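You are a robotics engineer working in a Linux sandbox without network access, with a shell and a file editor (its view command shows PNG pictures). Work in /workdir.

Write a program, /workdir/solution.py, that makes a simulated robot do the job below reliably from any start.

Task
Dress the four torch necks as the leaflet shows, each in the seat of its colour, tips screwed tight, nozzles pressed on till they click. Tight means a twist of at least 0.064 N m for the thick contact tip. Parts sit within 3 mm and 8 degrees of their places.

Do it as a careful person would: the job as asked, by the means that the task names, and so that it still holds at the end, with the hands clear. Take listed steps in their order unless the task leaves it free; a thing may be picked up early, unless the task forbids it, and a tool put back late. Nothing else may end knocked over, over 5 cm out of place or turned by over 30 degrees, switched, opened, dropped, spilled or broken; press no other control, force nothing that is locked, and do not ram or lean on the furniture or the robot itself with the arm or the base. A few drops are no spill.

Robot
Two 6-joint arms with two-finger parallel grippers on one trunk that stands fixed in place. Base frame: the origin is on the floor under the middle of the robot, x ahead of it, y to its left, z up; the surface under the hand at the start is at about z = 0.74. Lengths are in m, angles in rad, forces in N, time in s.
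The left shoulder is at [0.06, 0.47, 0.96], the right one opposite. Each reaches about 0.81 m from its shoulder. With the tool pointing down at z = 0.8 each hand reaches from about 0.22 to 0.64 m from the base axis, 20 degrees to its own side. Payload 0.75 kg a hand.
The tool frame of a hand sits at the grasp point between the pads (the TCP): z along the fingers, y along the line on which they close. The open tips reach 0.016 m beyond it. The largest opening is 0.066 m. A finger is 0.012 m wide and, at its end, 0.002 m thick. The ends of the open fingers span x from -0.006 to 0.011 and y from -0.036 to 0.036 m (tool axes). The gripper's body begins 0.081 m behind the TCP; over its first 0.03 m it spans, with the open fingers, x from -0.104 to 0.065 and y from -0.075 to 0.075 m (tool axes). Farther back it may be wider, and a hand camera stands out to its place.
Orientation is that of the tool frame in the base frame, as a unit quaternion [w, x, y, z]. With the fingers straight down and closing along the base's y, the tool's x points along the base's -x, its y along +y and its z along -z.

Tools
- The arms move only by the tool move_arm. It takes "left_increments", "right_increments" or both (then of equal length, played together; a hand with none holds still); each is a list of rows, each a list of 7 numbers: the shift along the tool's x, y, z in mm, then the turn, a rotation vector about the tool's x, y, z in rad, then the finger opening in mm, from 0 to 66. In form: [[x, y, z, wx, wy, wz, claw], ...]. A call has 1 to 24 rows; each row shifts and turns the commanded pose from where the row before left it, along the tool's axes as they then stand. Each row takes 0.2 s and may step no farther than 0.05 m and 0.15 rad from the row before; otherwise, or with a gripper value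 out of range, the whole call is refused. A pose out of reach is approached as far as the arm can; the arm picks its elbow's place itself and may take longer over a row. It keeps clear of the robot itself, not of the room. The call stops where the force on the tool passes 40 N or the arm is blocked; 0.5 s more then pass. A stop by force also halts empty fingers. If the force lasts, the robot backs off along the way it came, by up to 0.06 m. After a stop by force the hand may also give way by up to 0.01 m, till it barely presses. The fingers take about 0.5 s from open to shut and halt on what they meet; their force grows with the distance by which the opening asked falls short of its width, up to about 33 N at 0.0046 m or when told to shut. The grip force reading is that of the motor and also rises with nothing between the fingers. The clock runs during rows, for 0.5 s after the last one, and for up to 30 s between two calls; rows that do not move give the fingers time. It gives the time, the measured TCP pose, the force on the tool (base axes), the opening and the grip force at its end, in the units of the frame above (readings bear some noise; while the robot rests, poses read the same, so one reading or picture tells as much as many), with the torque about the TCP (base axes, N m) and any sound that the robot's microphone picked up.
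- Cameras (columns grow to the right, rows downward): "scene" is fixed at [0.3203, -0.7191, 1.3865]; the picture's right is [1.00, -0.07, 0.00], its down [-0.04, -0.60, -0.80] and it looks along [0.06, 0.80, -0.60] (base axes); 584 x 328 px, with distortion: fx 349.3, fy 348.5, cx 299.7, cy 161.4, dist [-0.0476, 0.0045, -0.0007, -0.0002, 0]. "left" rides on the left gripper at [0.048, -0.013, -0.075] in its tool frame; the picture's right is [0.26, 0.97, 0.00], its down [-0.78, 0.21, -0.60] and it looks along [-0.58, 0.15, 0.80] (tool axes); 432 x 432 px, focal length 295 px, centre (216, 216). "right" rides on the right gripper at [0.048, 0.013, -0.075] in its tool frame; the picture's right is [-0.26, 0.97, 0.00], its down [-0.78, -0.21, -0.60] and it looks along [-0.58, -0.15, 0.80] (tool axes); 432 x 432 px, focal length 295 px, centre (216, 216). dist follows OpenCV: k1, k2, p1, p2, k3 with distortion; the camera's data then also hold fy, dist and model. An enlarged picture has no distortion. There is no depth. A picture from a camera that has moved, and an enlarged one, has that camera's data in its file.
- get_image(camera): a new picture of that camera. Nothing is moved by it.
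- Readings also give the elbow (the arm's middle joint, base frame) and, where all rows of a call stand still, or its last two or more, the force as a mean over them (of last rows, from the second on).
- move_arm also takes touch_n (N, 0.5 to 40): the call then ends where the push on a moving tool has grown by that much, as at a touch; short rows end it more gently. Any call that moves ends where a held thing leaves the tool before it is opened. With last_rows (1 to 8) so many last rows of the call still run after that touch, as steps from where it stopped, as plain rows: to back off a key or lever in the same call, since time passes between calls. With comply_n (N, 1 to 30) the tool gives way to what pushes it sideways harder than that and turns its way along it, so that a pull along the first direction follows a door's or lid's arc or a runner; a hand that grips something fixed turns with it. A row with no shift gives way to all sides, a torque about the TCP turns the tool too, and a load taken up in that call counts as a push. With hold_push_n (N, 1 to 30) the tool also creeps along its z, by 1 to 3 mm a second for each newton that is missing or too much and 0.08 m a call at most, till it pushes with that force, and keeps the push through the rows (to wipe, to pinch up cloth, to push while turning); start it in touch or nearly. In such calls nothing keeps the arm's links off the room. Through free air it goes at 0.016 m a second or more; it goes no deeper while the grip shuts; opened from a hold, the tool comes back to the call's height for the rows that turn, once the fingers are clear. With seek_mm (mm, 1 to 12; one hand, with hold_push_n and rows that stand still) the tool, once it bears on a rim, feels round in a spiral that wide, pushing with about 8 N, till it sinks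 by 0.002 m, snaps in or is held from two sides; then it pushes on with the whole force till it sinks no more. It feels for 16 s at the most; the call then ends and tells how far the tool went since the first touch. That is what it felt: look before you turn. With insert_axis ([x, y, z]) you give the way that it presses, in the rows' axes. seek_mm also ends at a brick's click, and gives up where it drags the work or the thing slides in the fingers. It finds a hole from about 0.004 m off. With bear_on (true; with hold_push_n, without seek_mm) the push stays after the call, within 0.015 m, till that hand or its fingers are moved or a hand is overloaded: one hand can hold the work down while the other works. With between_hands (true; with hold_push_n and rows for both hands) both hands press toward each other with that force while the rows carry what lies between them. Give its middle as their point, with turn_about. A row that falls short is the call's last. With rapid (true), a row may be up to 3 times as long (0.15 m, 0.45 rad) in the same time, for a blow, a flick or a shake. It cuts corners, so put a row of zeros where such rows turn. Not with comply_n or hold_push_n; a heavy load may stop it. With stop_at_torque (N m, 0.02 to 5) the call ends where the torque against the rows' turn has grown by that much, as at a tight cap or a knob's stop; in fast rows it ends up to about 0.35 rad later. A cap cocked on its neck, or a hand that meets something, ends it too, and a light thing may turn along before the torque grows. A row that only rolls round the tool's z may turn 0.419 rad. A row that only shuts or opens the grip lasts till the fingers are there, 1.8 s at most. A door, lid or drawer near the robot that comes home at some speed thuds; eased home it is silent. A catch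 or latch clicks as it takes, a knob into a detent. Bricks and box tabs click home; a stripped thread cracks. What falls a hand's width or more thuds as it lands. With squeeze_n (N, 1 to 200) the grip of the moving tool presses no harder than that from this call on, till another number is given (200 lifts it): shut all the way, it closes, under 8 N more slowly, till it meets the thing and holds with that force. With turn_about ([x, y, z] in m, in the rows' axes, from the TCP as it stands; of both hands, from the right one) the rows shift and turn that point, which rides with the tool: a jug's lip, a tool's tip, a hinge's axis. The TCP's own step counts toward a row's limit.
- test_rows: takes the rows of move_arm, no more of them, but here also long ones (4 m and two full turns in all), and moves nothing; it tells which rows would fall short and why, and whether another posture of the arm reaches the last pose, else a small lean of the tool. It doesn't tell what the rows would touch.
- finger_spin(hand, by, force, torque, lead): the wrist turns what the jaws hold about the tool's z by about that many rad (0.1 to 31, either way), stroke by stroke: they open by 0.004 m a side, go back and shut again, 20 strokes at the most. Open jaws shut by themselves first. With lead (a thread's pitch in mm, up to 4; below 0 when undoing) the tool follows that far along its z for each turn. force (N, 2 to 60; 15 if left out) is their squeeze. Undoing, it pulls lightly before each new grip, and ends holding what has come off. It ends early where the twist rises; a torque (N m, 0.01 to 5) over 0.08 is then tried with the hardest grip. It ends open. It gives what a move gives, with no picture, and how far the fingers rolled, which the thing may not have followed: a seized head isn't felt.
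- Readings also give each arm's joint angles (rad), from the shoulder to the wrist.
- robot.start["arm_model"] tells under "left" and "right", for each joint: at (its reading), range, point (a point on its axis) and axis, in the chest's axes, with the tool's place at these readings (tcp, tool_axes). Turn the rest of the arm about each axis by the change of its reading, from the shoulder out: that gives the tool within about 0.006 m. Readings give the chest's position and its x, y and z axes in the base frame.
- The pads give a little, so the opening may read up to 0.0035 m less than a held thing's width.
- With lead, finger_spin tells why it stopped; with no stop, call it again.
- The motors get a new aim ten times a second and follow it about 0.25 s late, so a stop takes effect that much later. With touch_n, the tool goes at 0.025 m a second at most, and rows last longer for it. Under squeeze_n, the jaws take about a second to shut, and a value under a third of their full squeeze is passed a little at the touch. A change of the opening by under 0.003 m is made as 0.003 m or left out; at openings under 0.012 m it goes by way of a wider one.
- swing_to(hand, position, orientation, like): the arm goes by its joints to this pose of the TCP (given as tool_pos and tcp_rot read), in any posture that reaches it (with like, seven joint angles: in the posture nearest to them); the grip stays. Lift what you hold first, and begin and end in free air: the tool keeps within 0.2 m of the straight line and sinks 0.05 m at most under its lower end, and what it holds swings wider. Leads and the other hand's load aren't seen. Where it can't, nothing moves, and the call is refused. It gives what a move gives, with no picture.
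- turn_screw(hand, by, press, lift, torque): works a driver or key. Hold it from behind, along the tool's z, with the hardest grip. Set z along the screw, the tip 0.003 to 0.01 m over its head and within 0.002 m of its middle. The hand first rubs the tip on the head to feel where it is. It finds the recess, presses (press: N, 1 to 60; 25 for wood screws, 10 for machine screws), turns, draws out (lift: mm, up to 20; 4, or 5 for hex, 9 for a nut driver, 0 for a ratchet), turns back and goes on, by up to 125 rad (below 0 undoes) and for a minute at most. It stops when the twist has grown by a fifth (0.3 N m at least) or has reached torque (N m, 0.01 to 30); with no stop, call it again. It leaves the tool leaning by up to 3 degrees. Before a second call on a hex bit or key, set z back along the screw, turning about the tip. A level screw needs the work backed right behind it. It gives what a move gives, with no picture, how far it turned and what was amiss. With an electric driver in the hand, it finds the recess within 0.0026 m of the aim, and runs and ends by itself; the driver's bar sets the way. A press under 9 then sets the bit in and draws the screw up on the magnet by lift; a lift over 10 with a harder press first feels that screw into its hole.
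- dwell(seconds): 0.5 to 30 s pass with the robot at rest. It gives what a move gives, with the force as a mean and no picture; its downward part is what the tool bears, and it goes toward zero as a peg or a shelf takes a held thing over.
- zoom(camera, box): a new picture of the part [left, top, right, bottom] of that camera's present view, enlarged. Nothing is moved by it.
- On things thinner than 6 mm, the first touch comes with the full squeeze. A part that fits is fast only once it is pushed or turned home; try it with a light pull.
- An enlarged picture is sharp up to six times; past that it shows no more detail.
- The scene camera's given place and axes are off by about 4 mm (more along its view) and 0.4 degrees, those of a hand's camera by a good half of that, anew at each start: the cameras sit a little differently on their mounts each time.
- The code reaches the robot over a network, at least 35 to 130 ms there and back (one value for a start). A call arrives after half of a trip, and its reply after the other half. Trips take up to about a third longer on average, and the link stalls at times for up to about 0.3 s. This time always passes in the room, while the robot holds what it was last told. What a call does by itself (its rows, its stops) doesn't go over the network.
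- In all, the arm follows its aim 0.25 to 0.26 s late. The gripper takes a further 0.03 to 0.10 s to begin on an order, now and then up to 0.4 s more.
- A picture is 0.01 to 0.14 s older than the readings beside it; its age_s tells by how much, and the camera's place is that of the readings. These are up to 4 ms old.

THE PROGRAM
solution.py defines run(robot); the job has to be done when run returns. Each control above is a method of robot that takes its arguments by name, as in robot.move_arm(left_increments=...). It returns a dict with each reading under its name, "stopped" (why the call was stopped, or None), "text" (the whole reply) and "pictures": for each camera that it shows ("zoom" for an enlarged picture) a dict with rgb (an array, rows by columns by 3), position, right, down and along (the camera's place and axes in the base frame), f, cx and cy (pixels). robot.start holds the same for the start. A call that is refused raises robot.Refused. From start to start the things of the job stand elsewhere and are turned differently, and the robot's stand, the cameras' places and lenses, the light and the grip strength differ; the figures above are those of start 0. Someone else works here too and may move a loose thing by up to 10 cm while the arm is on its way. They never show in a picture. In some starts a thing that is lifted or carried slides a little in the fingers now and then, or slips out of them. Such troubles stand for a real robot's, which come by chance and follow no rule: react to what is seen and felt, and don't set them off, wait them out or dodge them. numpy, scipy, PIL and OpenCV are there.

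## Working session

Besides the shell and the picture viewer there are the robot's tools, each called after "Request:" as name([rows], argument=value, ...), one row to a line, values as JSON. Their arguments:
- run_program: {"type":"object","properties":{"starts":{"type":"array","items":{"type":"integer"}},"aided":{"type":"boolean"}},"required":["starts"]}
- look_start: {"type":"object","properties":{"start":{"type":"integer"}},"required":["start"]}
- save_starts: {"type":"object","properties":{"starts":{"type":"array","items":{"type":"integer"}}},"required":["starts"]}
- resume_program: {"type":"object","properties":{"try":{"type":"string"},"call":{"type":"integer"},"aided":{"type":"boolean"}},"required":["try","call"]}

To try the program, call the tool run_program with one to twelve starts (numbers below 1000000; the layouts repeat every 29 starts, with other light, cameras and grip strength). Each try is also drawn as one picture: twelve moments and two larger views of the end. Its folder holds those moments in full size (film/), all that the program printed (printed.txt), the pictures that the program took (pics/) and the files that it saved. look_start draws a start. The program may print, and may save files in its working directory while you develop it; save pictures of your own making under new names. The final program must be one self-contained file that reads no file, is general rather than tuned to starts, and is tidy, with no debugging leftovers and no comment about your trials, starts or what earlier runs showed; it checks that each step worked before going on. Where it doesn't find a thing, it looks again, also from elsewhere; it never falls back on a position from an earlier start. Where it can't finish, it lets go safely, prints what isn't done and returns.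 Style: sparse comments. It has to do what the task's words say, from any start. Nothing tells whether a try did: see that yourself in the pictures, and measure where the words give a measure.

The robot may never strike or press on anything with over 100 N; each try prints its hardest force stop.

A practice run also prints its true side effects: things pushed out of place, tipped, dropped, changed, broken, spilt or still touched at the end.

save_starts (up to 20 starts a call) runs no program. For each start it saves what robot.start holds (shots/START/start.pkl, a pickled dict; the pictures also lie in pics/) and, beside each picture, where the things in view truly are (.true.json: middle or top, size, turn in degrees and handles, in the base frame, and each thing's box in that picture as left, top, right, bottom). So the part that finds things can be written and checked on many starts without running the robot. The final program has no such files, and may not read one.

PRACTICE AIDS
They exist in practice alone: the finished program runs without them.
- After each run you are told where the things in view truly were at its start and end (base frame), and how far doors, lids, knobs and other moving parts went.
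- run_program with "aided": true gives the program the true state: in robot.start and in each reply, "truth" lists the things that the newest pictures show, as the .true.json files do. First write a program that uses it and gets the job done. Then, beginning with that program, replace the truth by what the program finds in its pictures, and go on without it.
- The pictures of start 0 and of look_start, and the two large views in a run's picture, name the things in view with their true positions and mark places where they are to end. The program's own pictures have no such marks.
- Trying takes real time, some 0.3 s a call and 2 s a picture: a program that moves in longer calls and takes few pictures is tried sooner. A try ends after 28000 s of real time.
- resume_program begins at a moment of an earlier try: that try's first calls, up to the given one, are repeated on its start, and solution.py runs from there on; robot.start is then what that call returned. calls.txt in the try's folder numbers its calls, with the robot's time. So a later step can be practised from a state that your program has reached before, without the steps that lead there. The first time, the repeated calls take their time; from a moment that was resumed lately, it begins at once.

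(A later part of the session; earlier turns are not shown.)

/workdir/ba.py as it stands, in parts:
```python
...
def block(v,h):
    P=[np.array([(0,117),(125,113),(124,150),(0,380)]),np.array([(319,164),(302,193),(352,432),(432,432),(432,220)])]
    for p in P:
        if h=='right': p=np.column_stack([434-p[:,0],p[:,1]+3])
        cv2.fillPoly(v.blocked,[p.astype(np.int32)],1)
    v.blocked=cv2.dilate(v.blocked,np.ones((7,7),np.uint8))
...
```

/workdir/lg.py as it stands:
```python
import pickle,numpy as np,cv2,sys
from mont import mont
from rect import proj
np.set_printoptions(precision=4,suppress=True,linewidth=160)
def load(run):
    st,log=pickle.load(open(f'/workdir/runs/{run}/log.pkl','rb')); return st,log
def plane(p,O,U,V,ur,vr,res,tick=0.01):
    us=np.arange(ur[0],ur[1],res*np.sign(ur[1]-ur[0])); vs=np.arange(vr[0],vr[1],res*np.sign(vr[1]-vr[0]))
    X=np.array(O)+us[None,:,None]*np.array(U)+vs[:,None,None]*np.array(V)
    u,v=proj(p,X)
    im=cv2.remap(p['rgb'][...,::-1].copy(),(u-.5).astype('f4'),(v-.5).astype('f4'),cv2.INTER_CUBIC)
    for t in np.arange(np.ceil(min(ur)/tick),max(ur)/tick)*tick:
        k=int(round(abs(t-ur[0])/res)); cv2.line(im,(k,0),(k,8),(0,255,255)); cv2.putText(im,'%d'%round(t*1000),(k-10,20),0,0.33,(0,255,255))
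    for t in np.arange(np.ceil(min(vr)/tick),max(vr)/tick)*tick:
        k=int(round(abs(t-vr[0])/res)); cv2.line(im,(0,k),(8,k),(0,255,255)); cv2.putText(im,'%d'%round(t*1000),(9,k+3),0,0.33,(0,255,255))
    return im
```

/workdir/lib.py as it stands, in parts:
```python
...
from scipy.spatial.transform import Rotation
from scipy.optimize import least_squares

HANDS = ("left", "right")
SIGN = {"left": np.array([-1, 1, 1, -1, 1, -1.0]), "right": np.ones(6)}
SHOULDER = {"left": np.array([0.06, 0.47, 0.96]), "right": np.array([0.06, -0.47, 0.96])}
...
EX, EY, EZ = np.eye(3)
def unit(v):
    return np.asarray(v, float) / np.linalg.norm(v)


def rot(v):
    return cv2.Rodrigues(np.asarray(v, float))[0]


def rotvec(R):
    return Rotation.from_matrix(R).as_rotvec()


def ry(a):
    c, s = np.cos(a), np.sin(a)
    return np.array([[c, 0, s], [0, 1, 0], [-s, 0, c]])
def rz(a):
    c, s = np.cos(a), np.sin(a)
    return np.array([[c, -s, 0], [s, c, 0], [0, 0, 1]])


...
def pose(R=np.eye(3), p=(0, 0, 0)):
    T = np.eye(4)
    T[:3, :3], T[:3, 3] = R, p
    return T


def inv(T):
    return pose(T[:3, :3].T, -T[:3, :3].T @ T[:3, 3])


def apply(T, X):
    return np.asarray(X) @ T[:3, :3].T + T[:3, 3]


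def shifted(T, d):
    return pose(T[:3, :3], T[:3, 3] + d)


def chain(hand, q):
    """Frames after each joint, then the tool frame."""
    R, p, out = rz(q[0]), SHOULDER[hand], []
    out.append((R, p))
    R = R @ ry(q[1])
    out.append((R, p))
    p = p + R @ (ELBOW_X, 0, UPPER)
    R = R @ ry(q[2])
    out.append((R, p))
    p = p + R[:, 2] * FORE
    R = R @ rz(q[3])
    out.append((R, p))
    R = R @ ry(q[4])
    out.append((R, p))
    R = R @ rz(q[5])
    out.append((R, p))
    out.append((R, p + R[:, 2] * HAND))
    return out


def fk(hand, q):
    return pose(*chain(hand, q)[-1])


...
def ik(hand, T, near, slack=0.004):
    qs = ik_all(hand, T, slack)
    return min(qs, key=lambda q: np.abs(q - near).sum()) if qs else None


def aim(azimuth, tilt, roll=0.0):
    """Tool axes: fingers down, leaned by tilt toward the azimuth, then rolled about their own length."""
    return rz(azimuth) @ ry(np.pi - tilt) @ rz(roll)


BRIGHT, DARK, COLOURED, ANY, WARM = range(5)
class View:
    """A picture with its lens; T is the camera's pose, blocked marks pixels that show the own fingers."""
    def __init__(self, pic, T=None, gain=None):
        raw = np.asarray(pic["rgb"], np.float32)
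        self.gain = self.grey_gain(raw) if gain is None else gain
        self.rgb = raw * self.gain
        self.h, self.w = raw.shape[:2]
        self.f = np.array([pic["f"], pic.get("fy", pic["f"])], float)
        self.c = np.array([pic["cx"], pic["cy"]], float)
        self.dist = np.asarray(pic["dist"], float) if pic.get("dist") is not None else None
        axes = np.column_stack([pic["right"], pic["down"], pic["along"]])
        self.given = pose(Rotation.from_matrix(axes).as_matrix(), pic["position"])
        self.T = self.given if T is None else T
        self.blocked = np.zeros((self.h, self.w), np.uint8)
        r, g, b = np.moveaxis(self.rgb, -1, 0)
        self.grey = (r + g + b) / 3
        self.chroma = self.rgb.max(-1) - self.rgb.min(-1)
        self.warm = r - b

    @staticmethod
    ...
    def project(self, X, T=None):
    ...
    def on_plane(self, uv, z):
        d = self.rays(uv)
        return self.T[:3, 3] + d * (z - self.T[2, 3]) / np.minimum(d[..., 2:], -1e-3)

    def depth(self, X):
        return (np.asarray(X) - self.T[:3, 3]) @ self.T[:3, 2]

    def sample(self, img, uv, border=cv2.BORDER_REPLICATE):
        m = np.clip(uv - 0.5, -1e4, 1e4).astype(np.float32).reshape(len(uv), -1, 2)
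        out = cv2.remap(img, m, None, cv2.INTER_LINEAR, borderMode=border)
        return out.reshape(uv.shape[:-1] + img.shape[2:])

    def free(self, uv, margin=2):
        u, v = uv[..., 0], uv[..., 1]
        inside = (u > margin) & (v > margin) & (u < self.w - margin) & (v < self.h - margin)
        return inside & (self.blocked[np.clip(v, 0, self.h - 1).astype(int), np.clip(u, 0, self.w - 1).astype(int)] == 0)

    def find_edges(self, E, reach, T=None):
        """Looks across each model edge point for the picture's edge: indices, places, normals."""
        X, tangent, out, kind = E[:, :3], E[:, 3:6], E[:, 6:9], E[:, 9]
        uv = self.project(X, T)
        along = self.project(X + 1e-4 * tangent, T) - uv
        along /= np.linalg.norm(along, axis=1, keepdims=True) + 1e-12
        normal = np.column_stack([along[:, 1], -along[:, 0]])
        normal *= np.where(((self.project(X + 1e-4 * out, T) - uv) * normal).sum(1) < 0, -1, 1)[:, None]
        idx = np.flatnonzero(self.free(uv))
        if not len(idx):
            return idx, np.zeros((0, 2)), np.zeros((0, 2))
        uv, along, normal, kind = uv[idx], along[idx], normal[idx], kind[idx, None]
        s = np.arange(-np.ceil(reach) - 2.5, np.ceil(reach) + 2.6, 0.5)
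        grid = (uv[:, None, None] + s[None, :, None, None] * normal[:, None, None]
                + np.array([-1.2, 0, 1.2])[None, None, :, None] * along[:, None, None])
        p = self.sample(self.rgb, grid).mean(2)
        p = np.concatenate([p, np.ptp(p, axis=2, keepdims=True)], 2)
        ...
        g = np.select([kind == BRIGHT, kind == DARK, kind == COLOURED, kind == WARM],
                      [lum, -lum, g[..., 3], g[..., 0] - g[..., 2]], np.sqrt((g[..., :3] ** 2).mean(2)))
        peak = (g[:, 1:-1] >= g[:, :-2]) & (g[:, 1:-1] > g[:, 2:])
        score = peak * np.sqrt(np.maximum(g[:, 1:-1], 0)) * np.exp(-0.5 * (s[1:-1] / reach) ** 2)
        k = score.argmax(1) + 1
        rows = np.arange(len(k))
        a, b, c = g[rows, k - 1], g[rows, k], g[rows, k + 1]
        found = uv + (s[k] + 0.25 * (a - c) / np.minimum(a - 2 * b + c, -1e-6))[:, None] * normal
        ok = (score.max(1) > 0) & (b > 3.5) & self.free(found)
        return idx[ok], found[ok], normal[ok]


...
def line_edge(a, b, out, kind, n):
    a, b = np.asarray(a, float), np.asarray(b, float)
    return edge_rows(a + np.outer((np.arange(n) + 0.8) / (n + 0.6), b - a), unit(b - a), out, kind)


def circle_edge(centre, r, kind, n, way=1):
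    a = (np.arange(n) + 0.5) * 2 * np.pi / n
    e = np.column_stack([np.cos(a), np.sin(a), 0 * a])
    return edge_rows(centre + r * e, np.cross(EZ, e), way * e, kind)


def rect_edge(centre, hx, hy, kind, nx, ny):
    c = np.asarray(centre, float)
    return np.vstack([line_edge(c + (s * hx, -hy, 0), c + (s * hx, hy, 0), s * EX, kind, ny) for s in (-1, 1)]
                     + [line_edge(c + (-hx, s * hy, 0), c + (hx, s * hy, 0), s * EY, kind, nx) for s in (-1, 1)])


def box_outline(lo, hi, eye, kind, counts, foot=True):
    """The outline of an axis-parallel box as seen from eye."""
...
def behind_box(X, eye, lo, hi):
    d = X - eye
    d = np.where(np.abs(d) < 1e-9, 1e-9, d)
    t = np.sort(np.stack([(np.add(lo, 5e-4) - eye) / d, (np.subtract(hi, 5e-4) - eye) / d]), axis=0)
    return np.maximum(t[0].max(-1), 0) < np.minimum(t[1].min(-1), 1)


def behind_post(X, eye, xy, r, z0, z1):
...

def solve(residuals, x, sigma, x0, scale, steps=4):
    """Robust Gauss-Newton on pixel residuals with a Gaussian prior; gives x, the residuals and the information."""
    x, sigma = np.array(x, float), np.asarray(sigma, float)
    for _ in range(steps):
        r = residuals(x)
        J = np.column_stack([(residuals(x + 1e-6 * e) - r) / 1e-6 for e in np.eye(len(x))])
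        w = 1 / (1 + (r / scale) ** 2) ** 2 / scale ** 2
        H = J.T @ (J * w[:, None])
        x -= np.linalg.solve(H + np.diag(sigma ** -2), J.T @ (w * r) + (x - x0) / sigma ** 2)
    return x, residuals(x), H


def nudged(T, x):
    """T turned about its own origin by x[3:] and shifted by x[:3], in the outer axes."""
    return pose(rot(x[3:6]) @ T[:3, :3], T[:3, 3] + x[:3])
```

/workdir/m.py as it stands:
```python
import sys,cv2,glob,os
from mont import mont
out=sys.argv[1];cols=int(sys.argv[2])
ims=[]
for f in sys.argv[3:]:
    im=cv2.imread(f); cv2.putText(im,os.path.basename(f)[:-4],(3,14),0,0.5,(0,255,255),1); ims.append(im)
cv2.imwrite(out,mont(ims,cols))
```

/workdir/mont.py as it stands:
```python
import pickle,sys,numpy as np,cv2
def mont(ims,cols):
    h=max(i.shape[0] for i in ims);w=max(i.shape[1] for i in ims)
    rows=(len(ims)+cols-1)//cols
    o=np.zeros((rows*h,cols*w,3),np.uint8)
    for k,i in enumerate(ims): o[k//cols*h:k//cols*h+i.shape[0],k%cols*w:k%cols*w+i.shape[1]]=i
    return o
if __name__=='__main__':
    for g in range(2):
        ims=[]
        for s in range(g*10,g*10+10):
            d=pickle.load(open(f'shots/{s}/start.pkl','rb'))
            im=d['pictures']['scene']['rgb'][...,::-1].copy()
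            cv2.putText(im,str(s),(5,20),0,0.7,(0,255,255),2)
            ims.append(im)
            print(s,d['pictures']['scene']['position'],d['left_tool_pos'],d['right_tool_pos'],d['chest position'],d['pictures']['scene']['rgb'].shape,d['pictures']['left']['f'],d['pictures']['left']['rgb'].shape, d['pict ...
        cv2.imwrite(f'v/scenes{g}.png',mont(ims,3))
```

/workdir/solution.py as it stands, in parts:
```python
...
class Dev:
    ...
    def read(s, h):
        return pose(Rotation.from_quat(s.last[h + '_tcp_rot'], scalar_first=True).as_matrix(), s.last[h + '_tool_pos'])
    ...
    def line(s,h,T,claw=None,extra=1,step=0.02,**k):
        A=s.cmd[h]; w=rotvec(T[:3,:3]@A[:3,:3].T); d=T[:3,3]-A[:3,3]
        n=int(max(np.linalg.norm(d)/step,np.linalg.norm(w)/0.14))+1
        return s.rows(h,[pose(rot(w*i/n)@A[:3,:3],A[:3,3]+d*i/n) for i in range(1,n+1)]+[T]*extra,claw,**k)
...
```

View /workdir/v/a.png

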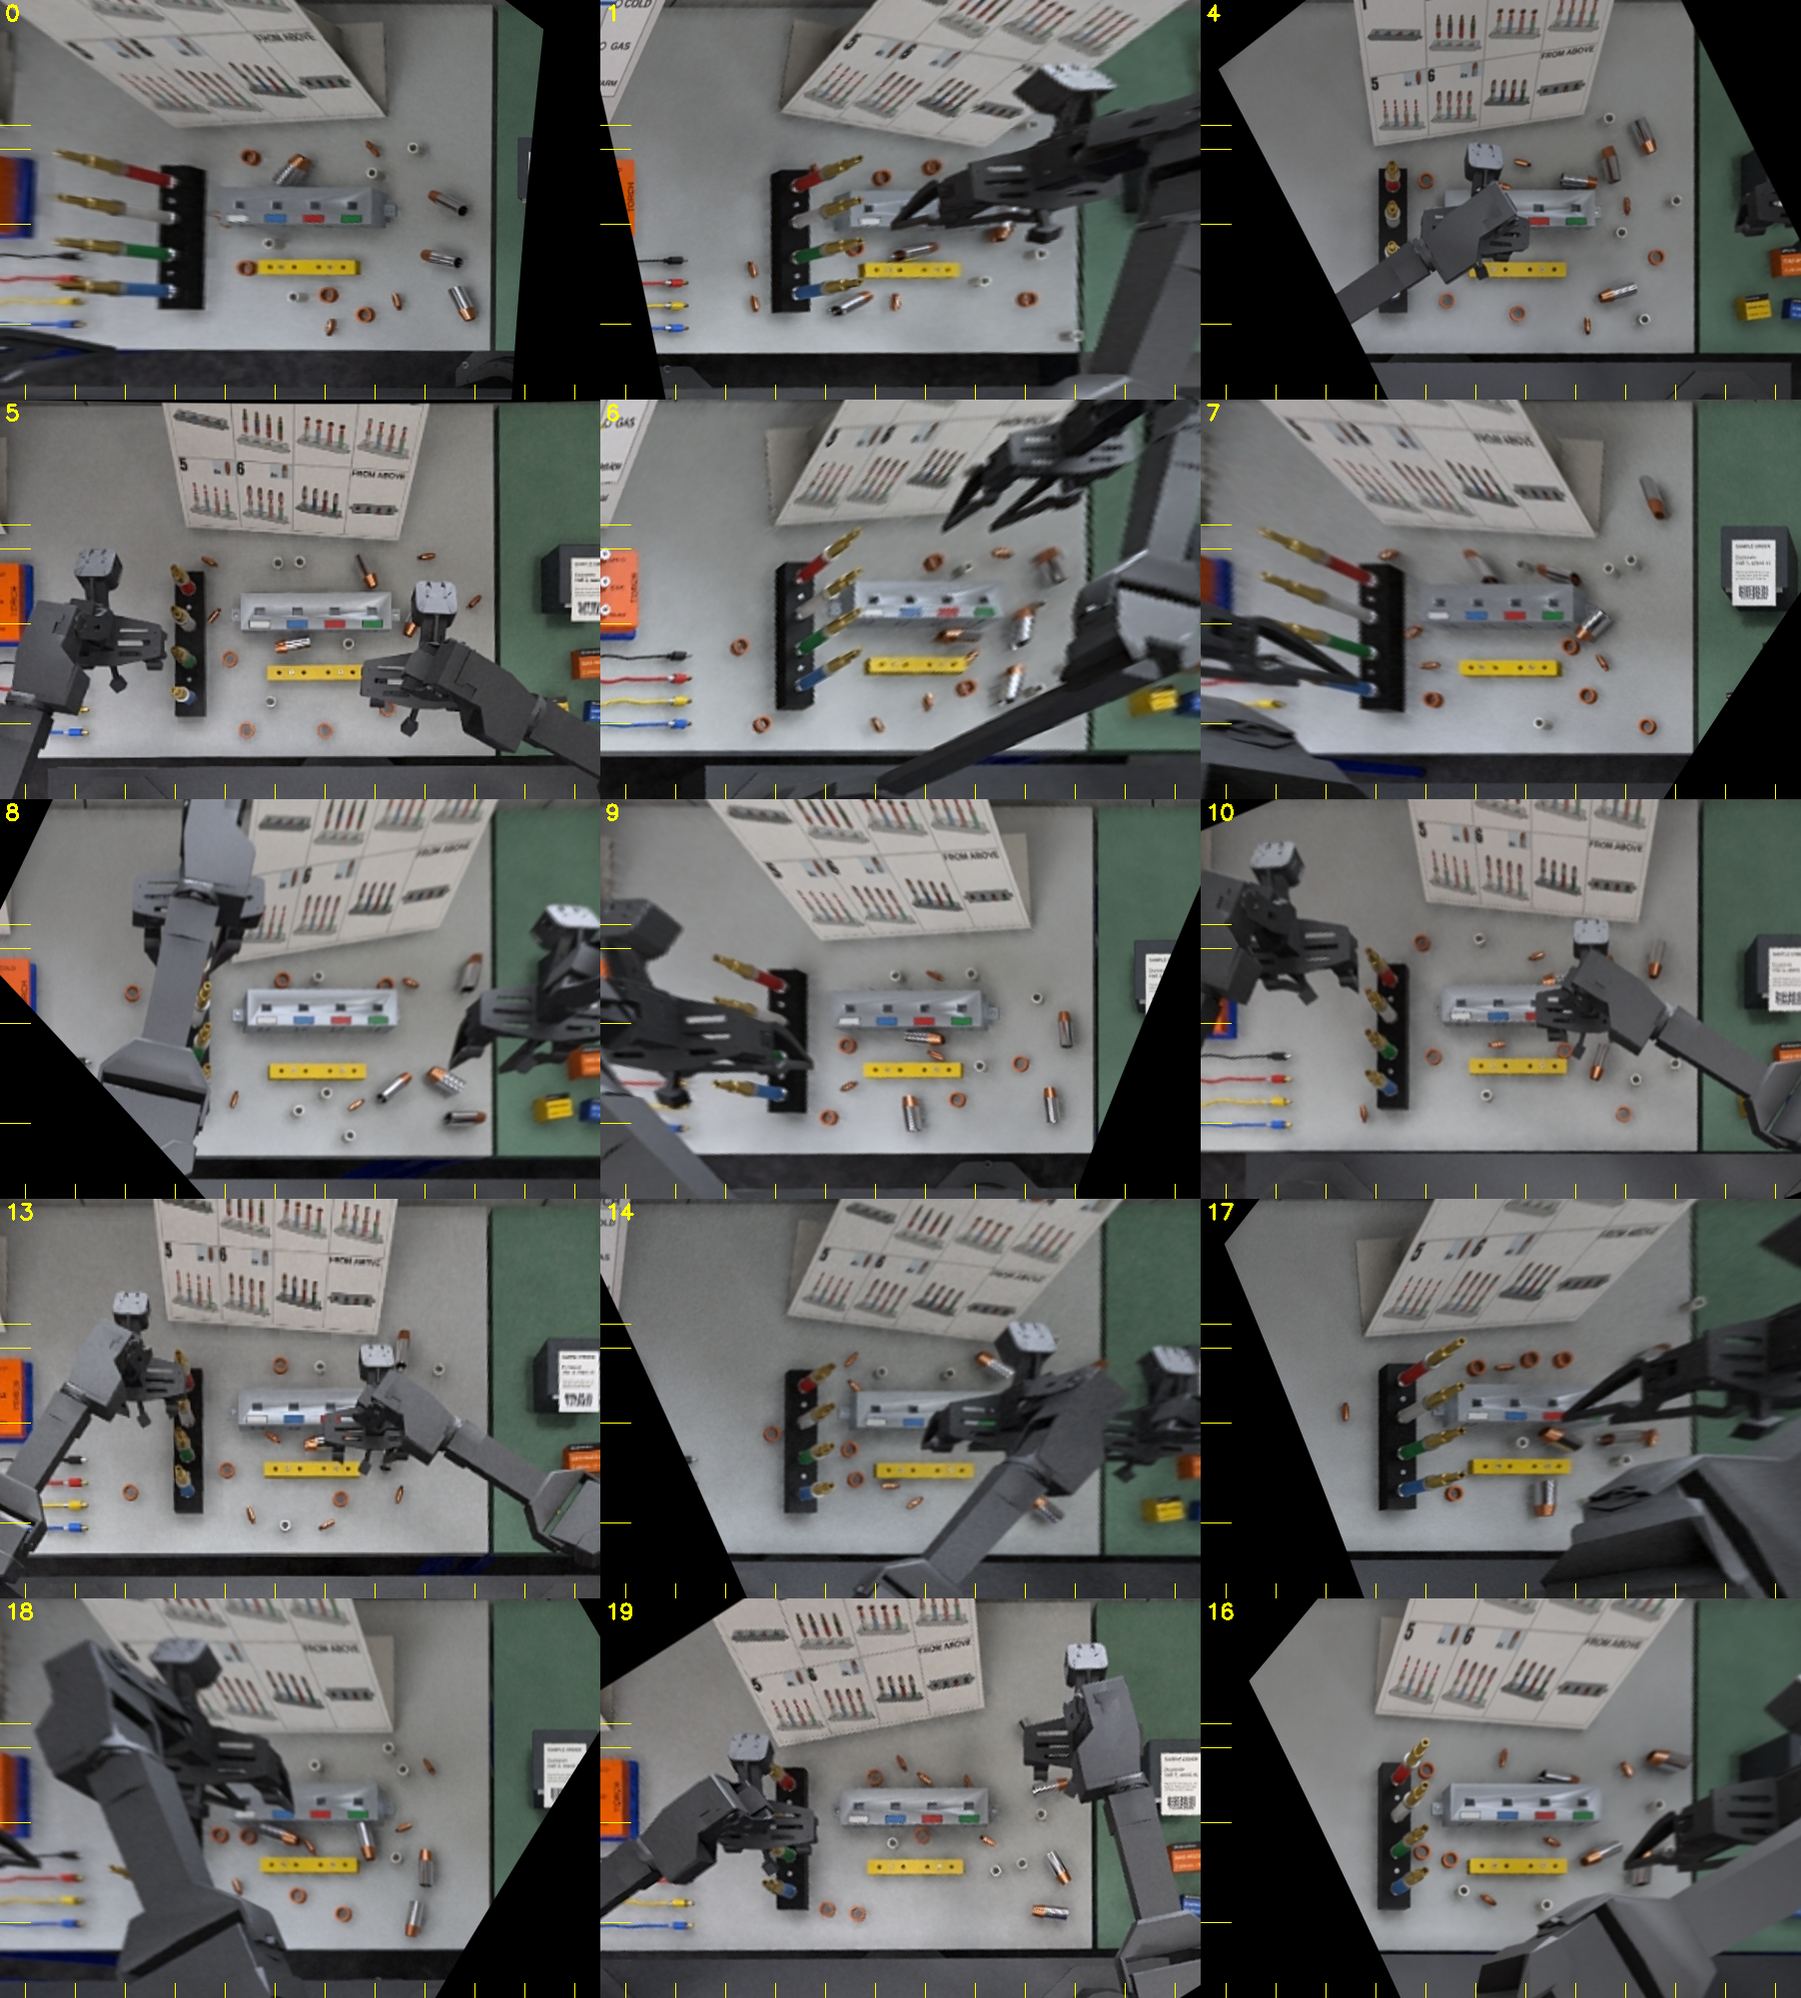

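```bash
cd /workdir; cat plot.py; python - <<'E'
from lg import *
from lib import *
np.set_printoptions(precision=2,linewidth=220)
for run in ('008_start0','008_start2'):
    out=pickle.load(open(f'runs/{run}/id.pkl','rb'))
    for j,rec in enumerate(out):
        print(j,np.degrees([r[1][j] for r in rec]))
E
```

```text
import numpy as np,cv2
COL=[(255,0,0),(0,0,255),(0,160,0),(200,0,200),(0,160,200),(0,0,0),(160,160,0),(120,120,120)]
def plot(series,w=300,h=260,title='',xl=None,yl=None,lines=True,grid=None):
    im=np.full((h,w,3),255,np.uint8)
    X=np.concatenate([np.ravel(s[0]) for s in series]);Y=np.concatenate([np.ravel(s[1]) for s in series])
    x0,x1=xl or (X.min(),X.max()+1e-9); y0,y1=yl or (Y.min(),Y.max()+1e-9)
    fx=lambda x:int(35+(x-x0)/(x1-x0)*(w-45)); fy=lambda y:int(h-20-(y-y0)/(y1-y0)*(h-40))
    for t in np.linspace(0,1,5):
        x=x0+(x1-x0)*t;y=y0+(y1-y0)*t
        cv2.line(im,(fx(x),fy(y0)),(fx(x),fy(y1)),(220,220,220));cv2.line(im,(fx(x0),fy(y)),(fx(x1),fy(y)),(220,220,220))
        cv2.putText(im,'%.3g'%x,(fx(x)-12,h-5),0,0.33,(0,0,0));cv2.putText(im,'%.3g'%y,(0,fy(y)+3),0,0.33,(0,0,0))
    for k,(x,y) in enumerate(series):
        p=[(fx(a),fy(b)) for a,b in zip(x,y)]
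        for i,a in enumerate(p):
            cv2.circle(im,a,2,COL[k%8],-1)
            if i and lines: cv2.line(im,p[i-1],a,COL[k%8],1,cv2.LINE_AA)
    cv2.putText(im,title,(40,12),0,0.4,(0,0,0))
    return im
0 [-0.08 -0.09 -0.09 -0.09 -0.09 -0.05  0.03  0.01  0.02  0.16  0.11  0.19  0.28  0.22  0.23  0.25  0.32  0.4   0.45  0.5   0.48  0.49  0.62  0.64  0.64  0.81]
1 [0.09 0.1  0.12 0.12 0.13 0.14 0.18 0.18 0.15 0.22 0.35 0.31 0.34 0.41 0.39 0.4  0.41 0.41 0.43 0.63 0.62 0.64 0.73 0.75 0.77 0.79]
2 [ 0.73  0.72  0.73  0.66  0.66  0.57  0.51  0.48  0.35  0.13  0.11  0.08  0.05 -0.12 -0.13 -0.25 -0.24 -0.27 -0.36 -0.43 -0.54 -0.9  -0.9  -0.89 -0.84 -0.84]
3 [0.8  0.8  0.79 0.79 0.78 0.78 0.78 1.64 1.64 1.64 1.65 1.64 1.64 1.52 1.52 1.52 1.52 1.52 2.04 2.03 2.04 2.04 2.04 2.03 2.03 2.04]
4 [ 0.04  0.04  0.04  0.01  0.06  0.05 -0.04  0.46  0.56  0.56  0.56  0.56  0.56  0.55  1.08  1.09  1.1   1.12  1.11  1.1   1.1   0.9   0.87  0.86  0.87  1.17]
5 [-0.63 -0.63 -0.63 -0.63 -0.03 -0.03 -0.01 -0.01  0.01 -0.    0.01  0.22  0.64  0.31  0.31  0.54  0.54  0.54  0.66  0.66  0.66  0.66  0.66  0.66  1.26  0.98]
0 [0.04 0.08 0.08 0.09 0.13 0.13 0.07 0.08 0.12 0.13 0.38 0.38 0.44 0.45 0.45 0.57 0.57 0.57 0.64 0.64 0.79 0.78 0.8  0.82 0.83 0.87]
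1 [0.2  0.24 0.24 0.22 0.22 0.16 0.16 0.17 0.18 0.2  0.22 0.26 0.54 0.53 0.53 0.55 0.58 0.6  0.6  0.65 0.65 0.7  0.76 1.02 1.02 1.04]
2 [ 0.2   0.21  0.15  0.13  0.11  0.19  0.21  0.17  0.02  0.08  0.04 -0.03 -0.16 -0.19 -0.22 -0.29 -0.49 -0.51 -0.53 -0.47 -0.59 -0.78 -0.76 -0.89 -0.88 -0.97]
3 [-0.15 -0.17 -0.39 -0.4  -0.41 -0.16  0.21  0.5   0.5   0.49  0.5   0.49  0.48  0.47  0.47  1.13  1.14  1.14  1.14  1.13  1.13  1.13  1.03  1.02  1.02  1.02]
4 [0.45 0.19 0.18 0.14 0.14 0.49 0.57 0.58 0.6  0.58 0.58 0.61 0.77 0.73 0.89 0.86 0.55 0.5  0.73 0.62 0.69 0.83 0.83 1.15 1.07 1.07]
5 [0.4  0.4  0.4  0.4  0.4  0.4  0.39 0.41 0.39 0.39 0.39 0.11 0.11 0.44 0.61 0.61 0.6  0.61 0.92 0.93 0.93 0.92 1.19 1.2  1.22 1.21]
```

```bash
cd /workdir; cat > src/shapes.py <<'E'


# The world frame has the base's heights, its origin under the middle of the rail and y along the rail.
TABLE = 0.74
RAIL_TOP = 0.7723
RAIL = np.array([(-0.035, -0.145, TABLE), (0.035, 0.145, RAIL_TOP)])
TIP_REST = np.array([(-0.1289, -0.0949, TABLE), (-0.1011, 0.0949, 0.7517)])
HOLDER = np.array([(-0.203, 0.2175, TABLE), (0.081, 0.2725, 0.764)])
SEATS = np.array([(0, 0.072 * (1.5 - i), RAIL_TOP) for i in range(4)])
LABELS = SEATS - 0.0253 * EX
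SEAT_HALF = 0.0084


def fixture_edges(eye):
    E = [box_outline(*TIP_REST, eye, COLOURED, (6, 24, 3)), box_outline(*HOLDER, eye, DARK, (24, 6, 3), False),
         rect_edge((0, 0, RAIL_TOP), *RAIL[1, :2], ANY, 8, 20)]
    for i in range(4):
        E += [rect_edge(LABELS[i], 0.0076, 0.0201, DARK, 3, 7), rect_edge(LABELS[i], 0.0062, 0.0187, BRIGHT, 3, 7),
              rect_edge(SEATS[i], SEAT_HALF, SEAT_HALF, DARK, 4, 4),
              circle_edge(np.array((-0.115, 0.048 * (1.5 - i), TIP_REST[1, 2])), 0.004, DARK, 10)]
    return np.vstack(E)


# A finger's cross-sections in the tool frame: z, the range of x, the range of y beyond half the opening.
FINGER = 1e-3 * np.array([(16, -2, 9, 0, 2.5), (-20, -15, 17, 3.4, 18), (-42, -26, 26, 5.5, 26), (-55, -30, 30, 7, 28),
                          (-81, -26, 26, 7, 28)])


def finger_corners(opening, side, sections=FINGER):
    return np.array([(x, side * (opening / 2 + y), z) for z, x0, x1, y0, y1 in sections for x in (x0, x1) for y in (y0, y1)])


def finger_edges(opening):
    E = []
    for s in (-1, 1):
        a, b, c, d, e = 1e-3 * np.array([(8, 0, 16.1), (-1.2, 0, 16.1), (-21.1, 5.4, -40), (8.9, 3.4, 14), (16, 17.5, -20)]) \
            * (1, s, 1) + (0, s * opening / 2, 0)
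        E += [line_edge(a, b, (0, -s, 1), DARK, 8), line_edge(b, c, (-1, -s, 0), DARK, 24),
              line_edge(d, e, (1, 0.3 * s, 0.5), DARK, 18)]
    return np.vstack(E)
E
cat > src/arm.py <<'E'


class Link:
    """The robot and its newest readings."""

    def __init__(self, robot):
        self.robot, self.now = robot, robot.start

    def call(self, name, **args):
        reply = getattr(self.robot, name)(**args)
        if "clock" in reply:
            self.now = reply
        return reply


def gravity_torques(hand, q):
    c = chain(hand, q)
    masses = ((1, 0.8, (0.02, 0, 0.2)), (2, 0.75, (0, 0, 0.17)), (5, 0.75, (-0.008, 0, 0.09)))
    out = np.zeros(6)
    for j in (1, 2, 4):
        arm = sum(m * (c[k][1] + c[k][0] @ p - c[j][1]) for k, m, p in masses if k >= j)
        out[j] = 9.81 * (arm[0] * c[j][0][1, 1] - arm[1] * c[j][0][0, 1])
    return out


class Arm:
    """One arm. Joint vectors are readings; poses are true ones in the world frame, by way of the calibration."""

    # Spread of the errors: joint offsets, base pose, tool pose, sag of shoulder, elbow and wrist.
    SPREAD = np.array([.02, .01, .01, .06, .03, .06, .04, .04, .004, .008, .008, .1,
                       .001, .001, .001, .003, .003, .003, .0005, .0015, .003])
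    SLACK = np.radians([0.25, 0.7, 0.4, 0.3, 0.2, 0.3])
    DROOP = np.radians([0, 0.7, -0.1, 0.3, 0, 0])

    def __init__(self, link, hand):
        self.link, self.hand = link, hand
        self.origin, self.errors, self.sights = np.eye(4), np.zeros(len(self.SPREAD)), []
        self.given_mount = inv(self.read_pose()) @ View(link.now["pictures"][hand]).given
        self.mount = self.given_mount
        self.claw, self.held = 66.0, None
        self.resync()

    def reading(self, name):
        return self.link.now[f"{self.hand}_{name}"]

    def read_pose(self):
        return pose(Rotation.from_quat(np.roll(self.reading("tcp_rot"), -1)).as_matrix(), self.reading("tool_pos"))

    def joints_at(self, T):
        rough = np.delete(self.reading("joint angles"), 2) * SIGN[self.hand]
        q = ik(self.hand, T, rough, 0)
        return q if q is not None and np.abs(q - rough).max() < 0.03 else rough

    @property
    def q(self):
        return self.joints_at(self.read_pose())

    @property
    def T(self):
        return self.model(self.q)

    @property
    def shoulder(self):
        return apply(self.origin, SHOULDER[self.hand] + self.errors[6:9])

    def resync(self, way=0):
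        """Infers the commanded joints from the readings and the way that each joint last went."""
        self.way = way * np.ones(6)
        self.cmd = self.q - self.DROOP + self.SLACK * self.way

    def base(self, x):
        s = SHOULDER[self.hand]
        return self.origin @ nudged(pose(p=s), x[6:12]) @ pose(p=-s)

    def bend(self, q, x):
        return x[:6] + gravity_torques(self.hand, q) * (0, x[18], x[19], 0, x[20], 0)

    def model(self, q, x=None):
        x = self.errors if x is None else x
        return self.base(x) @ fk(self.hand, q + self.bend(q, x)) @ nudged(np.eye(4), x[12:18])

    def reach(self, T, near=None, slack=0.004):
        """The readings at which the tool is truly at T, or None."""
        x = self.errors
        q = ik(self.hand, inv(self.base(x)) @ T @ inv(nudged(np.eye(4), x[12:18])), self.q if near is None else near, slack)
        return None if q is None else q - self.bend(q, x)

    def calibrate(self, q, camera, information):
        """Takes in a camera pose that was fitted to the fixtures and fits the arm's errors anew."""
        floor = np.diag([3e-4] * 3 + [1e-3] * 3) ** 2
        weight = np.linalg.cholesky(np.linalg.inv(np.linalg.inv(information + 1e-3 * np.eye(6)) + floor)).T
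        self.sights = self.sights[:12] + self.sights[12:][-20:] + [(q, camera, weight)]

        def residuals(x):
            return np.concatenate([w @ offset(C, self.model(s, x) @ self.mount) for s, C, w in self.sights])
        first = len(self.sights) < 4
        self.errors = solve(residuals, self.errors, self.SPREAD, 0, 2.5, 4 if first else 1, first)[0]

    def picture(self, box=None, gain=None):
        if box is None:
            pic = self.link.call("get_image", camera=self.hand)["pictures"][self.hand]
        else:
            pic = self.link.call("zoom", camera=self.hand, box=[float(b) for b in box])["pictures"]["zoom"]
        view = View(pic, gain=gain)
        view.q = self.joints_at(view.given @ inv(self.given_mount))
        view.opening, view.arm = self.reading("opening"), self
        view.T = self.mount
        for side in (-1, 1):
            view.block(finger_corners(view.opening, side, FINGER[:4]))
        view.T = self.model(view.q) @ self.mount
        return view

    def fit_mount(self, views):
        """Places the camera on the hand by the edges of the own fingers."""
        x = np.zeros(6)
        for reach in (12, 8, 5, 3, 2):
            found = []
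            for v in views:
                E = finger_edges(v.opening)
                i, uv, n = v.find_edges(E, reach, nudged(self.given_mount, x), False)
                found.append((v, E[i, :3], uv, n))

            def residuals(y):
                T = nudged(self.given_mount, y)
                return np.concatenate([((v.project(X, T) - uv) * n).sum(1) for v, X, uv, n in found])
            x, r, _ = solve(residuals, x, [0.0015] * 3 + [0.003] * 3, 0, max(0.5, reach / 3), 2)
        self.mount = nudged(self.given_mount, x)
        return np.mean(np.abs(r) < 0.6)

    def send(self, path, **options):
        """Plays a list of commanded joint vectors; tells why it stopped, if it did."""
        poses = [fk(self.hand, q) for q in [self.cmd] + list(path)]
        steps = [inv(a) @ b for a, b in zip(poses, poses[1:])]
        rows = [[*(1e3 * D[:3, 3]).tolist(), *rotvec(D[:3, :3]).tolist(), float(self.claw)] for D in steps]
        for i in range(0, len(rows), 24):
            self.reply = self.link.call("move_arm", **{f"{self.hand}_increments": rows[i:i + 24]}, **options)
            if self.reply["stopped"]:
                self.resync()
                return self.reply["stopped"]
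        self.cmd = path[-1]
        if "hold_push_n" in options or "comply_n" in options:
            self.resync()
        return None

    def follow(self, targets, step=0.045, turn=0.14, rest=1, **options):
        """Leads the joints through these readings, with their friction allowed for."""
        path, last, at, way = [], self.cmd, self.q, self.way.copy()
        for q in targets:
            way = np.where(np.abs(q - at) > 0.002, np.sign(q - at), way)
            goal = last + (q - at) + self.SLACK * (way - self.way)
            path += between(self.hand, last, goal, step, turn)
            last, at, self.way = goal, q, way
        stopped = self.send(path + [last] * rest, **options)
        if not stopped and sum(np.abs(b - a).max() for a, b in zip(path, path[1:])) > 0.3:
            self.resync(self.way)
        return stopped

    def glide(self, T, step=0.02, **options):
        """Moves the tool to T along a straight line."""
        A, q, targets = self.T, self.q, []
        d = offset(A, T)
        n = int(max(np.linalg.norm(d[:3]) / max(step, 0.01), np.linalg.norm(d[3:]) / 0.12)) + 1
        for i in range(1, n + 1):
            q = self.reach(nudged(A, d * i / n), q, 0.001)
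            if q is None:
                return "out of reach"
            targets.append(q)
        return self.follow(targets, step * 1.5, **options)

    def grip(self, opening, **options):
        self.claw = float(np.clip(1e3 * opening, 0, 66))
        self.send([self.cmd] * 2, **options)
        return self.reading("opening")


def between(hand, a, b, step, turn):
    """Joint vectors from a to b whose tool poses are at most a step and a turn apart."""
    n = 1
    while True:
        path = [a + (b - a) * i / n for i in range(n + 1)]
        poses = [fk(hand, q) for q in path]
        d = np.array([offset(A, B) for A, B in zip(poses, poses[1:])])
        over = max(np.linalg.norm(d[:, :3], axis=1).max() / step, np.linalg.norm(d[:, 3:], axis=1).max() / turn)
        if over <= 1:
            return path[1:]
        n = max(n + 1, int(n * over))
E
python - <<'E'
import re
s=open('/workdir/src/view.py').read()
s=s.replace('''    def free(self, uv, margin=2):
        u, v = uv[..., 0], uv[..., 1]
        inside = (u > margin) & (v > margin) & (u < self.w - margin) & (v < self.h - margin)
        return inside & (self.blocked[np.clip(v, 0, self.h - 1).astype(int), np.clip(u, 0, self.w - 1).astype(int)] == 0)

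    def find_edges(self, E, reach, T=None):''','''    def block(self, X):
        hull = cv2.convexHull(np.clip(self.project(X), -2e4, 2e4).astype(np.int32))
        cv2.fillConvexPoly(self.blocked, hull, 1)
        cv2.polylines(self.blocked, [hull], True, 1, int(self.f[0] / 60) + 1)

    def free(self, uv, masked=True):
        u, v = uv[..., 0], uv[..., 1]
        inside = (u > 2) & (v > 2) & (u < self.w - 2) & (v < self.h - 2)
        if not masked:
            return inside
        return inside & (self.blocked[np.clip(v, 0, self.h - 1).astype(int), np.clip(u, 0, self.w - 1).astype(int)] == 0)

    def find_edges(self, E, reach, T=None, masked=True):''')
s=s.replace("np.flatnonzero(self.free(uv))","np.flatnonzero(self.free(uv, masked))").replace("& self.free(found)","& self.free(found, masked)")
s=s.replace('''def solve(residuals, x, sigma, x0, scale, steps=4):
    """Robust Gauss-Newton on pixel residuals with a Gaussian prior; gives x, the residuals and the information."""''','''def solve(residuals, x, sigma, x0, scale, steps=4, plain=False):
    """Robust Gauss-Newton with a Gaussian prior; gives x, the residuals and the information."""''')
s=s.replace("w = 1 / (1 + (r / scale) ** 2) ** 2 / scale ** 2","w = np.ones(len(r)) / scale ** 2 / (1 if plain else (1 + (r / scale) ** 2) ** 2)")
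i=s.index('\n\ndef nudged'); nd=s[i:]; s=s[:i]
open('/workdir/src/view.py','w').write(s)
k=open('/workdir/src/kin.py').read()
k=k.replace('\n\ndef chain',nd+'''

def offset(A, B):
    """The nudge that takes pose A to pose B."""
    return np.concatenate([B[:3, 3] - A[:3, 3], rotvec(B[:3, :3] @ A[:3, :3].T)])


def chain''')
k=k.replace('''def rotvec(R):
    return Rotation.from_matrix(R).as_rotvec()''','''def rotvec(R):
    v = np.array([R[2, 1] - R[1, 2], R[0, 2] - R[2, 0], R[1, 0] - R[0, 1]]) / 2
    s, c = np.sqrt(v @ v), (R[0, 0] + R[1, 1] + R[2, 2] - 1) / 2
    if c < -0.99:
        return Rotation.from_matrix(R).as_rotvec()
    return v * (np.arctan2(s, c) / s if s > 1e-9 else 1)''').replace("from scipy.optimize import least_squares\n","")
open('/workdir/src/kin.py','w').write(k)
E
cat > src/bench.py <<'E'


def fixture_costs(view):
    """Model points of the yellow tip rest and of the labels, each with a map of the distance to its colour."""
    r, g, b = np.moveaxis(view.rgb, -1, 0)
    top = view.rgb.max(-1) + 10
    yellow = (np.minimum(r, g) - b) / top > 0.4
    label = ((b - r) / top > 0.25) | (((r - g) / top > 0.4) & ((g - b) / top < 0.12)) | ((g - np.maximum(r, b)) / top > 0.18)
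    rest = [(-0.115 + x, y, TIP_REST[1, 2]) for x in (-0.01, 0.01) for y in np.linspace(-0.09, 0.09, 14)]
    labels = [c + (x, y, 0) for c in LABELS for x in (-0.003, 0.003) for y in (-0.014, 0, 0.014)]
    around = [c + (x, y, 0) for c in LABELS for x, y in ((0.018, 0.015), (0.018, -0.015), (0, 0.036))]
    out = []
    for X, mask in ((rest, yellow), (labels, label), (around, ~(label | yellow))):
        d = np.minimum(cv2.distanceTransform((~mask).astype(np.uint8), cv2.DIST_L2, 3), 12)
        d[view.blocked > 0] = 7
        out.append((np.array(X), d))
    return out


def mismatch(view, costs, R, p):
    """The mean colour distance, in pixels, for each of many moves of the fixtures."""
    total = 0
    for X, d in costs:
        uv = view.project(np.einsum("kij,nj->kni", R, X) + p[:, None])
        total = total + np.where(view.free(uv, False), view.sample(d, uv), 7).sum(1)
    return total / sum(len(X) for X, _ in costs)


def search_fixtures(view):
    """The pose of the fixtures in the frame of the view, and the mismatch."""
    costs, best = fixture_costs(view), (None, np.inf)
    centre = view.on_plane(np.array([[view.w / 2, view.h / 2.5]]), TABLE)[0] * (1, 1, 0)
    grid = np.arange(-0.36, 0.361, 0.009)
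    p = centre + np.stack(np.meshgrid(grid, grid, [0]), -1).reshape(-1, 3)
    for yaw in np.arange(-0.6, 0.61, 0.06):
        c = mismatch(view, costs, np.broadcast_to(rz(yaw), (len(p), 3, 3)), p)
        if c.min() < best[1]:
            best = pose(rz(yaw), p[c.argmin()]), c.min()
    return best


def turn_to_fixtures(view, span):
    """Turns the camera until the colours of the fixtures lie where the model has them."""
    costs, eye, w = fixture_costs(view), view.T[:3, 3], np.zeros(3)
    for span, n in ((span, 15), (span / 7, 7)):
        g = np.linspace(-span, span, n)
        W = w + np.stack(np.meshgrid(g, g, g), -1).reshape(-1, 3)
        R = Rotation.from_rotvec(W).as_matrix()
        w = W[(mismatch(view, costs, R, eye - R @ eye) + 15 * (W ** 2).sum(1)).argmin()]
    view.T = pose(rot(-w) @ view.T[:3, :3], eye)


def fit_fixtures(view, hidden, reaches, spread):
    """Fits the camera's pose to the fixtures' edges; gives the information, or None where the fit is poor."""
    start, x = view.T, np.zeros(6)
    E = fixture_edges(start[:3, 3])
    E = E[~hidden(E[:, :3], start[:3, 3])]
    for reach in reaches:
        i, uv, n = view.find_edges(E, reach, nudged(start, x))
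        if len(i) < 40:
            return None
        x, r, H = solve(lambda y: ((view.project(E[i, :3], nudged(start, y)) - uv) * n).sum(1),
                        x, spread, 0, max(0.5, reach / 3), 3)
    view.quality = (np.abs(r) < 0.7).sum(), np.mean(np.abs(r) < 0.7)
    if view.quality[0] < 60 or view.quality[1] < 0.55:
        return None
    view.T = nudged(start, x)
    return H
E
cat > src/dev.py <<'E'


import pickle, time, copy
np.set_printoptions(precision=4, suppress=True, linewidth=170)
LOG = []
_call = Link.call
def _logged(self, name, **k):
    r = _call(self, name, **k)
    LOG.append((name, k, {a: b for a, b in r.items() if a not in ('pictures',)}))
    return r
Link.call = _logged
VIEWS = []
_pic = Arm.picture
def _picture(self, *a, **k):
    v = _pic(self, *a, **k); v.call = len(LOG); v.hand = self.hand; VIEWS.append(v); return v
Arm.picture = _picture
def _vstate(self):
    d = {k: v for k, v in self.__dict__.items() if k not in ('rgb', 'grey', 'chroma', 'warm', 'arm', 'blocked')}
    d['raw'] = np.clip(np.round(self.rgb / self.gain), 0, 255).astype(np.uint8); d['blk'] = np.packbits(self.blocked); return d
def _vset(self, d):
    self.__dict__.update(d); self.rgb = d['raw'].astype(np.float32) * d['gain']
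    self.blocked = np.unpackbits(d['blk'])[:self.h * self.w].reshape(self.h, self.w)
View.__getstate__ = _vstate; View.__setstate__ = _vset
Link.__getstate__ = lambda s: {'now': {k: v for k, v in s.now.items() if k != 'pictures'}}
def plain(o):
    return o
def dump(name, obj):
    import io
    class P(pickle.Pickler):
        def reducer_override(self, o):
            if isinstance(o, type) and globals().get(o.__name__) is o and o.__module__ == __name__ :
                return eval, ('__import__("sys").modules["builtins"].DEVG[%r]' % o.__name__,)
            return NotImplemented
    with open(name, 'wb') as f: P(f).dump(obj)
import builtins; builtins.DEVG = globals()
def undump(name):
    with open(name, 'rb') as f: return pickle.load(f)
def rep(a, T=None, tag=''):
    e = '' if T is None else 'err %s' % (offset(T, a.T) * [1e3, 1e3, 1e3, 57.3, 57.3, 57.3]).round(2)
    print(tag, a.hand[0], '#%d t %.1f' % (len(LOG), a.link.now['clock']), (a.T[:3, 3] * 1e3).round(1), e, 'F', a.reading('ft_force'), 'op', a.reading('opening'), a.reading('grip_force'))
def draw(v, E, s=1.0, col=(0, 255, 255), im=None, r=1.0):
    if im is None: im = cv2.resize(np.clip(v.rgb[..., ::-1], 0, 255).astype(np.uint8), None, fx=s, fy=s, interpolation=cv2.INTER_CUBIC)
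    for p in v.project(E[:, :3]):
        if abs(p).max() < 2000: cv2.circle(im, (int((p[0] * s - .5) * 16), int((p[1] * s - .5) * 16)), int(16 * r), col, -1, cv2.LINE_AA, 4)
    return im
E
python - <<'E'
s=open('/workdir/src/view.py').read()
s=s.replace('''        r, g, b = np.moveaxis(self.rgb, -1, 0)
        self.grey = (r + g + b) / 3
        self.chroma = self.rgb.max(-1) - self.rgb.min(-1)
        self.warm = r - b
''','')
open('/workdir/src/view.py','w').write(s)
E
cat > x1.py <<'E'


def hidden0(X, eye):
    h = behind_box(X, eye, *RAIL)
    for x in (-0.165, -0.095, -0.025, 0.045):
        h |= behind_post(X, eye, (x, 0.245), 0.015, 0.76, 0.88)
    return h

def look_pose(a, eye, target, spin):
    """tool pose whose camera is at eye and has the target between the fingertips"""
    m = a.mount; d = unit(m[:3, :3] @ [0, -0.3, 1])
    w = unit(np.subtract(target, eye)); ax = np.cross(d, w)
    R = rot(w * spin) @ rot(unit(ax) * np.arccos(d @ w))
    return pose(R, np.array(eye) - R @ m[:3, 3])

def best_look(a, eye, target, spin=None):
    out = []
    for s in np.arange(0, 6.28, 0.15):
        T = look_pose(a, eye, target, s); q = a.reach(T, slack=0.01)
        if q is None or q[4] < 0.3 or abs(q[5]) > 2.7 or abs(q[3]) > 2.5: continue
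        low = apply(T, [(0, 0, .016), (-.104, 0, -.081), (.065, 0, -.081), (0, .075, -.081), (0, -.075, -.081)])[:, 2].min()
        out.append(((abs(q[5] - spin) if spin is not None else -low * 30 + 0.1 * abs(q[5])), low, q))
    return min(out, key=lambda o: o[0]) if out else None

def hop(a, q):
    up = np.array([0, -1, 0, 0, 0, 0.]); q0 = a.q
    def lift(q):
        d = 0
        while fk(a.hand, q + d * up)[2, 3] < 0.95: d += 0.03
        return q + d * up
    s = a.follow([lift(q0), lift(q), q], rest=2)
    if s: print('STOP', s)

def startup(robot):
    link = Link(robot); arms = [Arm(link, h) for h in HANDS]
    for a, s in zip(arms, (1, -1)):
        a.park = a.reach(pose(aim(0, 0), (0.28, 0.47 * s, 1.05)))
    hop(arms[1], arms[1].park)
    origin = None
    for a, s in zip(arms, (1, -1)):
        hop(a, a.reach(pose(aim(-0.5 * s, 0.0), (0.36, 0.1 * s, 1.06))))
        v1 = a.picture(); a.grip(0.032); v2 = a.picture(); a.grip(0.066)
        print('mount', a.fit_mount([v1, v2]), offset(a.given_mount, a.mount) * 1e3)
        v1.T = a.model(v1.q) @ a.mount
        F, c = search_fixtures(v1); print('found', F[:3, 3], rotvec(F[:3, :3]), c)
        a.origin = inv(F); v1.T = a.origin @ v1.T
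        def sight(v, span):
            T0 = v.T
            if span: turn_to_fixtures(v, span)
            H = fit_fixtures(v, hidden0, (10, 6, 4, 2, 2), [0.02] * 3 + [0.2] * 3)
            print(' sight', getattr(v, 'quality', None), (offset(T0, v.T) * 1e3).round(1), H is not None)
            if H is not None: a.calibrate(v.q, v.T, H)
        sight(v1, 0.1)
        plan = [((-0.20, 0.10, 1.06), (-0.06, 0.03), 1.3), ((-0.12, 0.20, 1.05), (-0.04, 0.05), -1.5), ((-0.02, 0.12, 1.03), (-0.05, 0.0), 0.3),
                ((-0.22, -0.05, 0.97), (-0.04, 0.0), 0), ((-0.2, 0.17, 0.99), (-0.03, 0.02), 2.4), ((-0.13, 0.0, 0.99), (-0.04, 0.0), -0.5),
                ((-0.25, 0.05, 0.96), (0, 0.02), -2.4), ((-0.15, 0.08, 0.93), (-0.02, 0.02), 0), ((-0.05, 0.22, 1.0), (-0.05, 0.04), 0)]
        for k, (eye, tg, spin) in enumerate(plan):
            o = best_look(a, np.multiply(eye, (1, s, 1)), (tg[0], tg[1] * s, 0.76), spin)
            if o is None or o[1] < 0.8: print('skip', o); continue
            hop(a, o[2]); sight(a.picture(), 0.1 if k < 3 else 0.03)
        print('errors', (a.errors * 1e3).round(1), link.now['clock'])
        hop(a, a.park)
    return link, arms

def zoom_at(a, X, size, v):
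    uv = v.project(np.array([X]))[0]; h = np.clip(size / 2 / v.depth(X) * v.f[0], 36, 216)
    uv = np.clip(uv, h, 432 - h)
    return a.picture([uv[0] - h, uv[1] - h, uv[0] + h, uv[1] + h], v.gain)

def truth_of(robot):
    tr = robot.start['truth']; off = [np.array(t['centre']) for t in tr if t['name'].startswith('red')][0] - (0.045, 0.245, 0.811)
    return [(t['name'], np.array(t['centre']) - off, t['yaw']) for t in tr]
E
cat > e6.py <<'E'

def run(robot):
    t0 = time.time()
    try: print(open('/workdir/m.py').read()[:20])
    except Exception as e: print(e)
    link, (L, R) = startup(robot)
    dump('state.pkl', (len(LOG), link, [L, R])); print('state at', len(LOG))
    tr = truth_of(robot)
    shots = []
    def shoot(a, X, eye, size, tag):
        o = best_look(a, eye, X)
        if o is None or o[1] < 0.775: print('skip', tag, o); return
        hop(a, o[2]); v = a.picture(); z = zoom_at(a, X, size, v); shots.append((tag, X, v, z))
    N = np.array([-0.165, 0.245, 0])
    for z in (0.775, 0.82, 0.865):
        shoot(L, N + z * EZ, N + (-0.10, -0.09, 0.86), 0.06, 'neck')
    shoot(L, N + 0.87 * EZ, N + (-0.02, -0.02, 1.0), 0.03, 'necktop')
    shoot(L, SEATS[0], SEATS[0] + (-0.03, -0.0, 0.13), 0.04, 'seat')
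    shoot(L, SEATS[0], SEATS[0] + (-0.1, -0.0, 0.11), 0.04, 'seat')
    hop(L, L.park)
    for name in ('ring', 'diffuser', 'tip', 'nozzle'):
        X = min([c for n, c, y in tr if name in n], key=lambda c: c[0] + c[1] * 0.3)
        for d in ((-0.01, 0.0, 0.14), (-0.09, -0.06, 0.1), (0.0, -0.11, 0.1)):
            shoot(R, X, X + d, 0.08 if name == 'nozzle' else 0.045, name)
    hop(R, R.reach(pose(aim(0.3, 0), (-0.2, -0.1, 0.93))))
    for roll in (0, 1.57, -1.57):
        R.follow([R.reach(pose(aim(0.0, 0, roll), (-0.2, -0.1, 0.93)))])
        o = best_look(L, (-0.2, 0.17, 1.02), (-0.2, -0.1, 1.0))
        hop(L, o[2]); v = L.picture(); shots.append(('grip', R.T, v, zoom_at(L, np.array((-0.2, -0.1, 0.98)), 0.17, v)))
    hop(L, L.park)
    T = R.read_pose(); q = R.q
    for d in ((0, 0, 0.01), (0.05, -0.1, 0.03), (0.05, -0.1, 0.032), (0, 0, 0.0)):
        G = shifted(T, d); c0 = link.now['clock']
        r = link.call('swing_to', hand='right', position=G[:3, 3].tolist(), orientation=np.roll(Rotation.from_matrix(G[:3, :3]).as_quat(), 1).tolist())
        print('swing', link.now['clock'] - c0, offset(G, R.read_pose()) * 1e3)
    print(link.call('test_rows', right_increments=[[0, 0, -10, 0, 0, 0, 66], [500, 0, 0, 0, 0, 0, 66]])['text'])
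    dump('shots.pkl', shots); dump('views.pkl', VIEWS); print('real', time.time() - t0)
E
cat > mk <<'E'
#!/bin/bash
cd /workdir
S=""; for m in kin view shapes world arm bench parts plan skills job; do [ -f src/$m.py ] && S="$S src/$m.py"; done
cat $S src/dev.py > lib.py
cat lib.py "$@" > solution.py; python -m py_compile solution.py
E
chmod +x mk; ./mk x1.py e6.py
```

```text
(no output)
```

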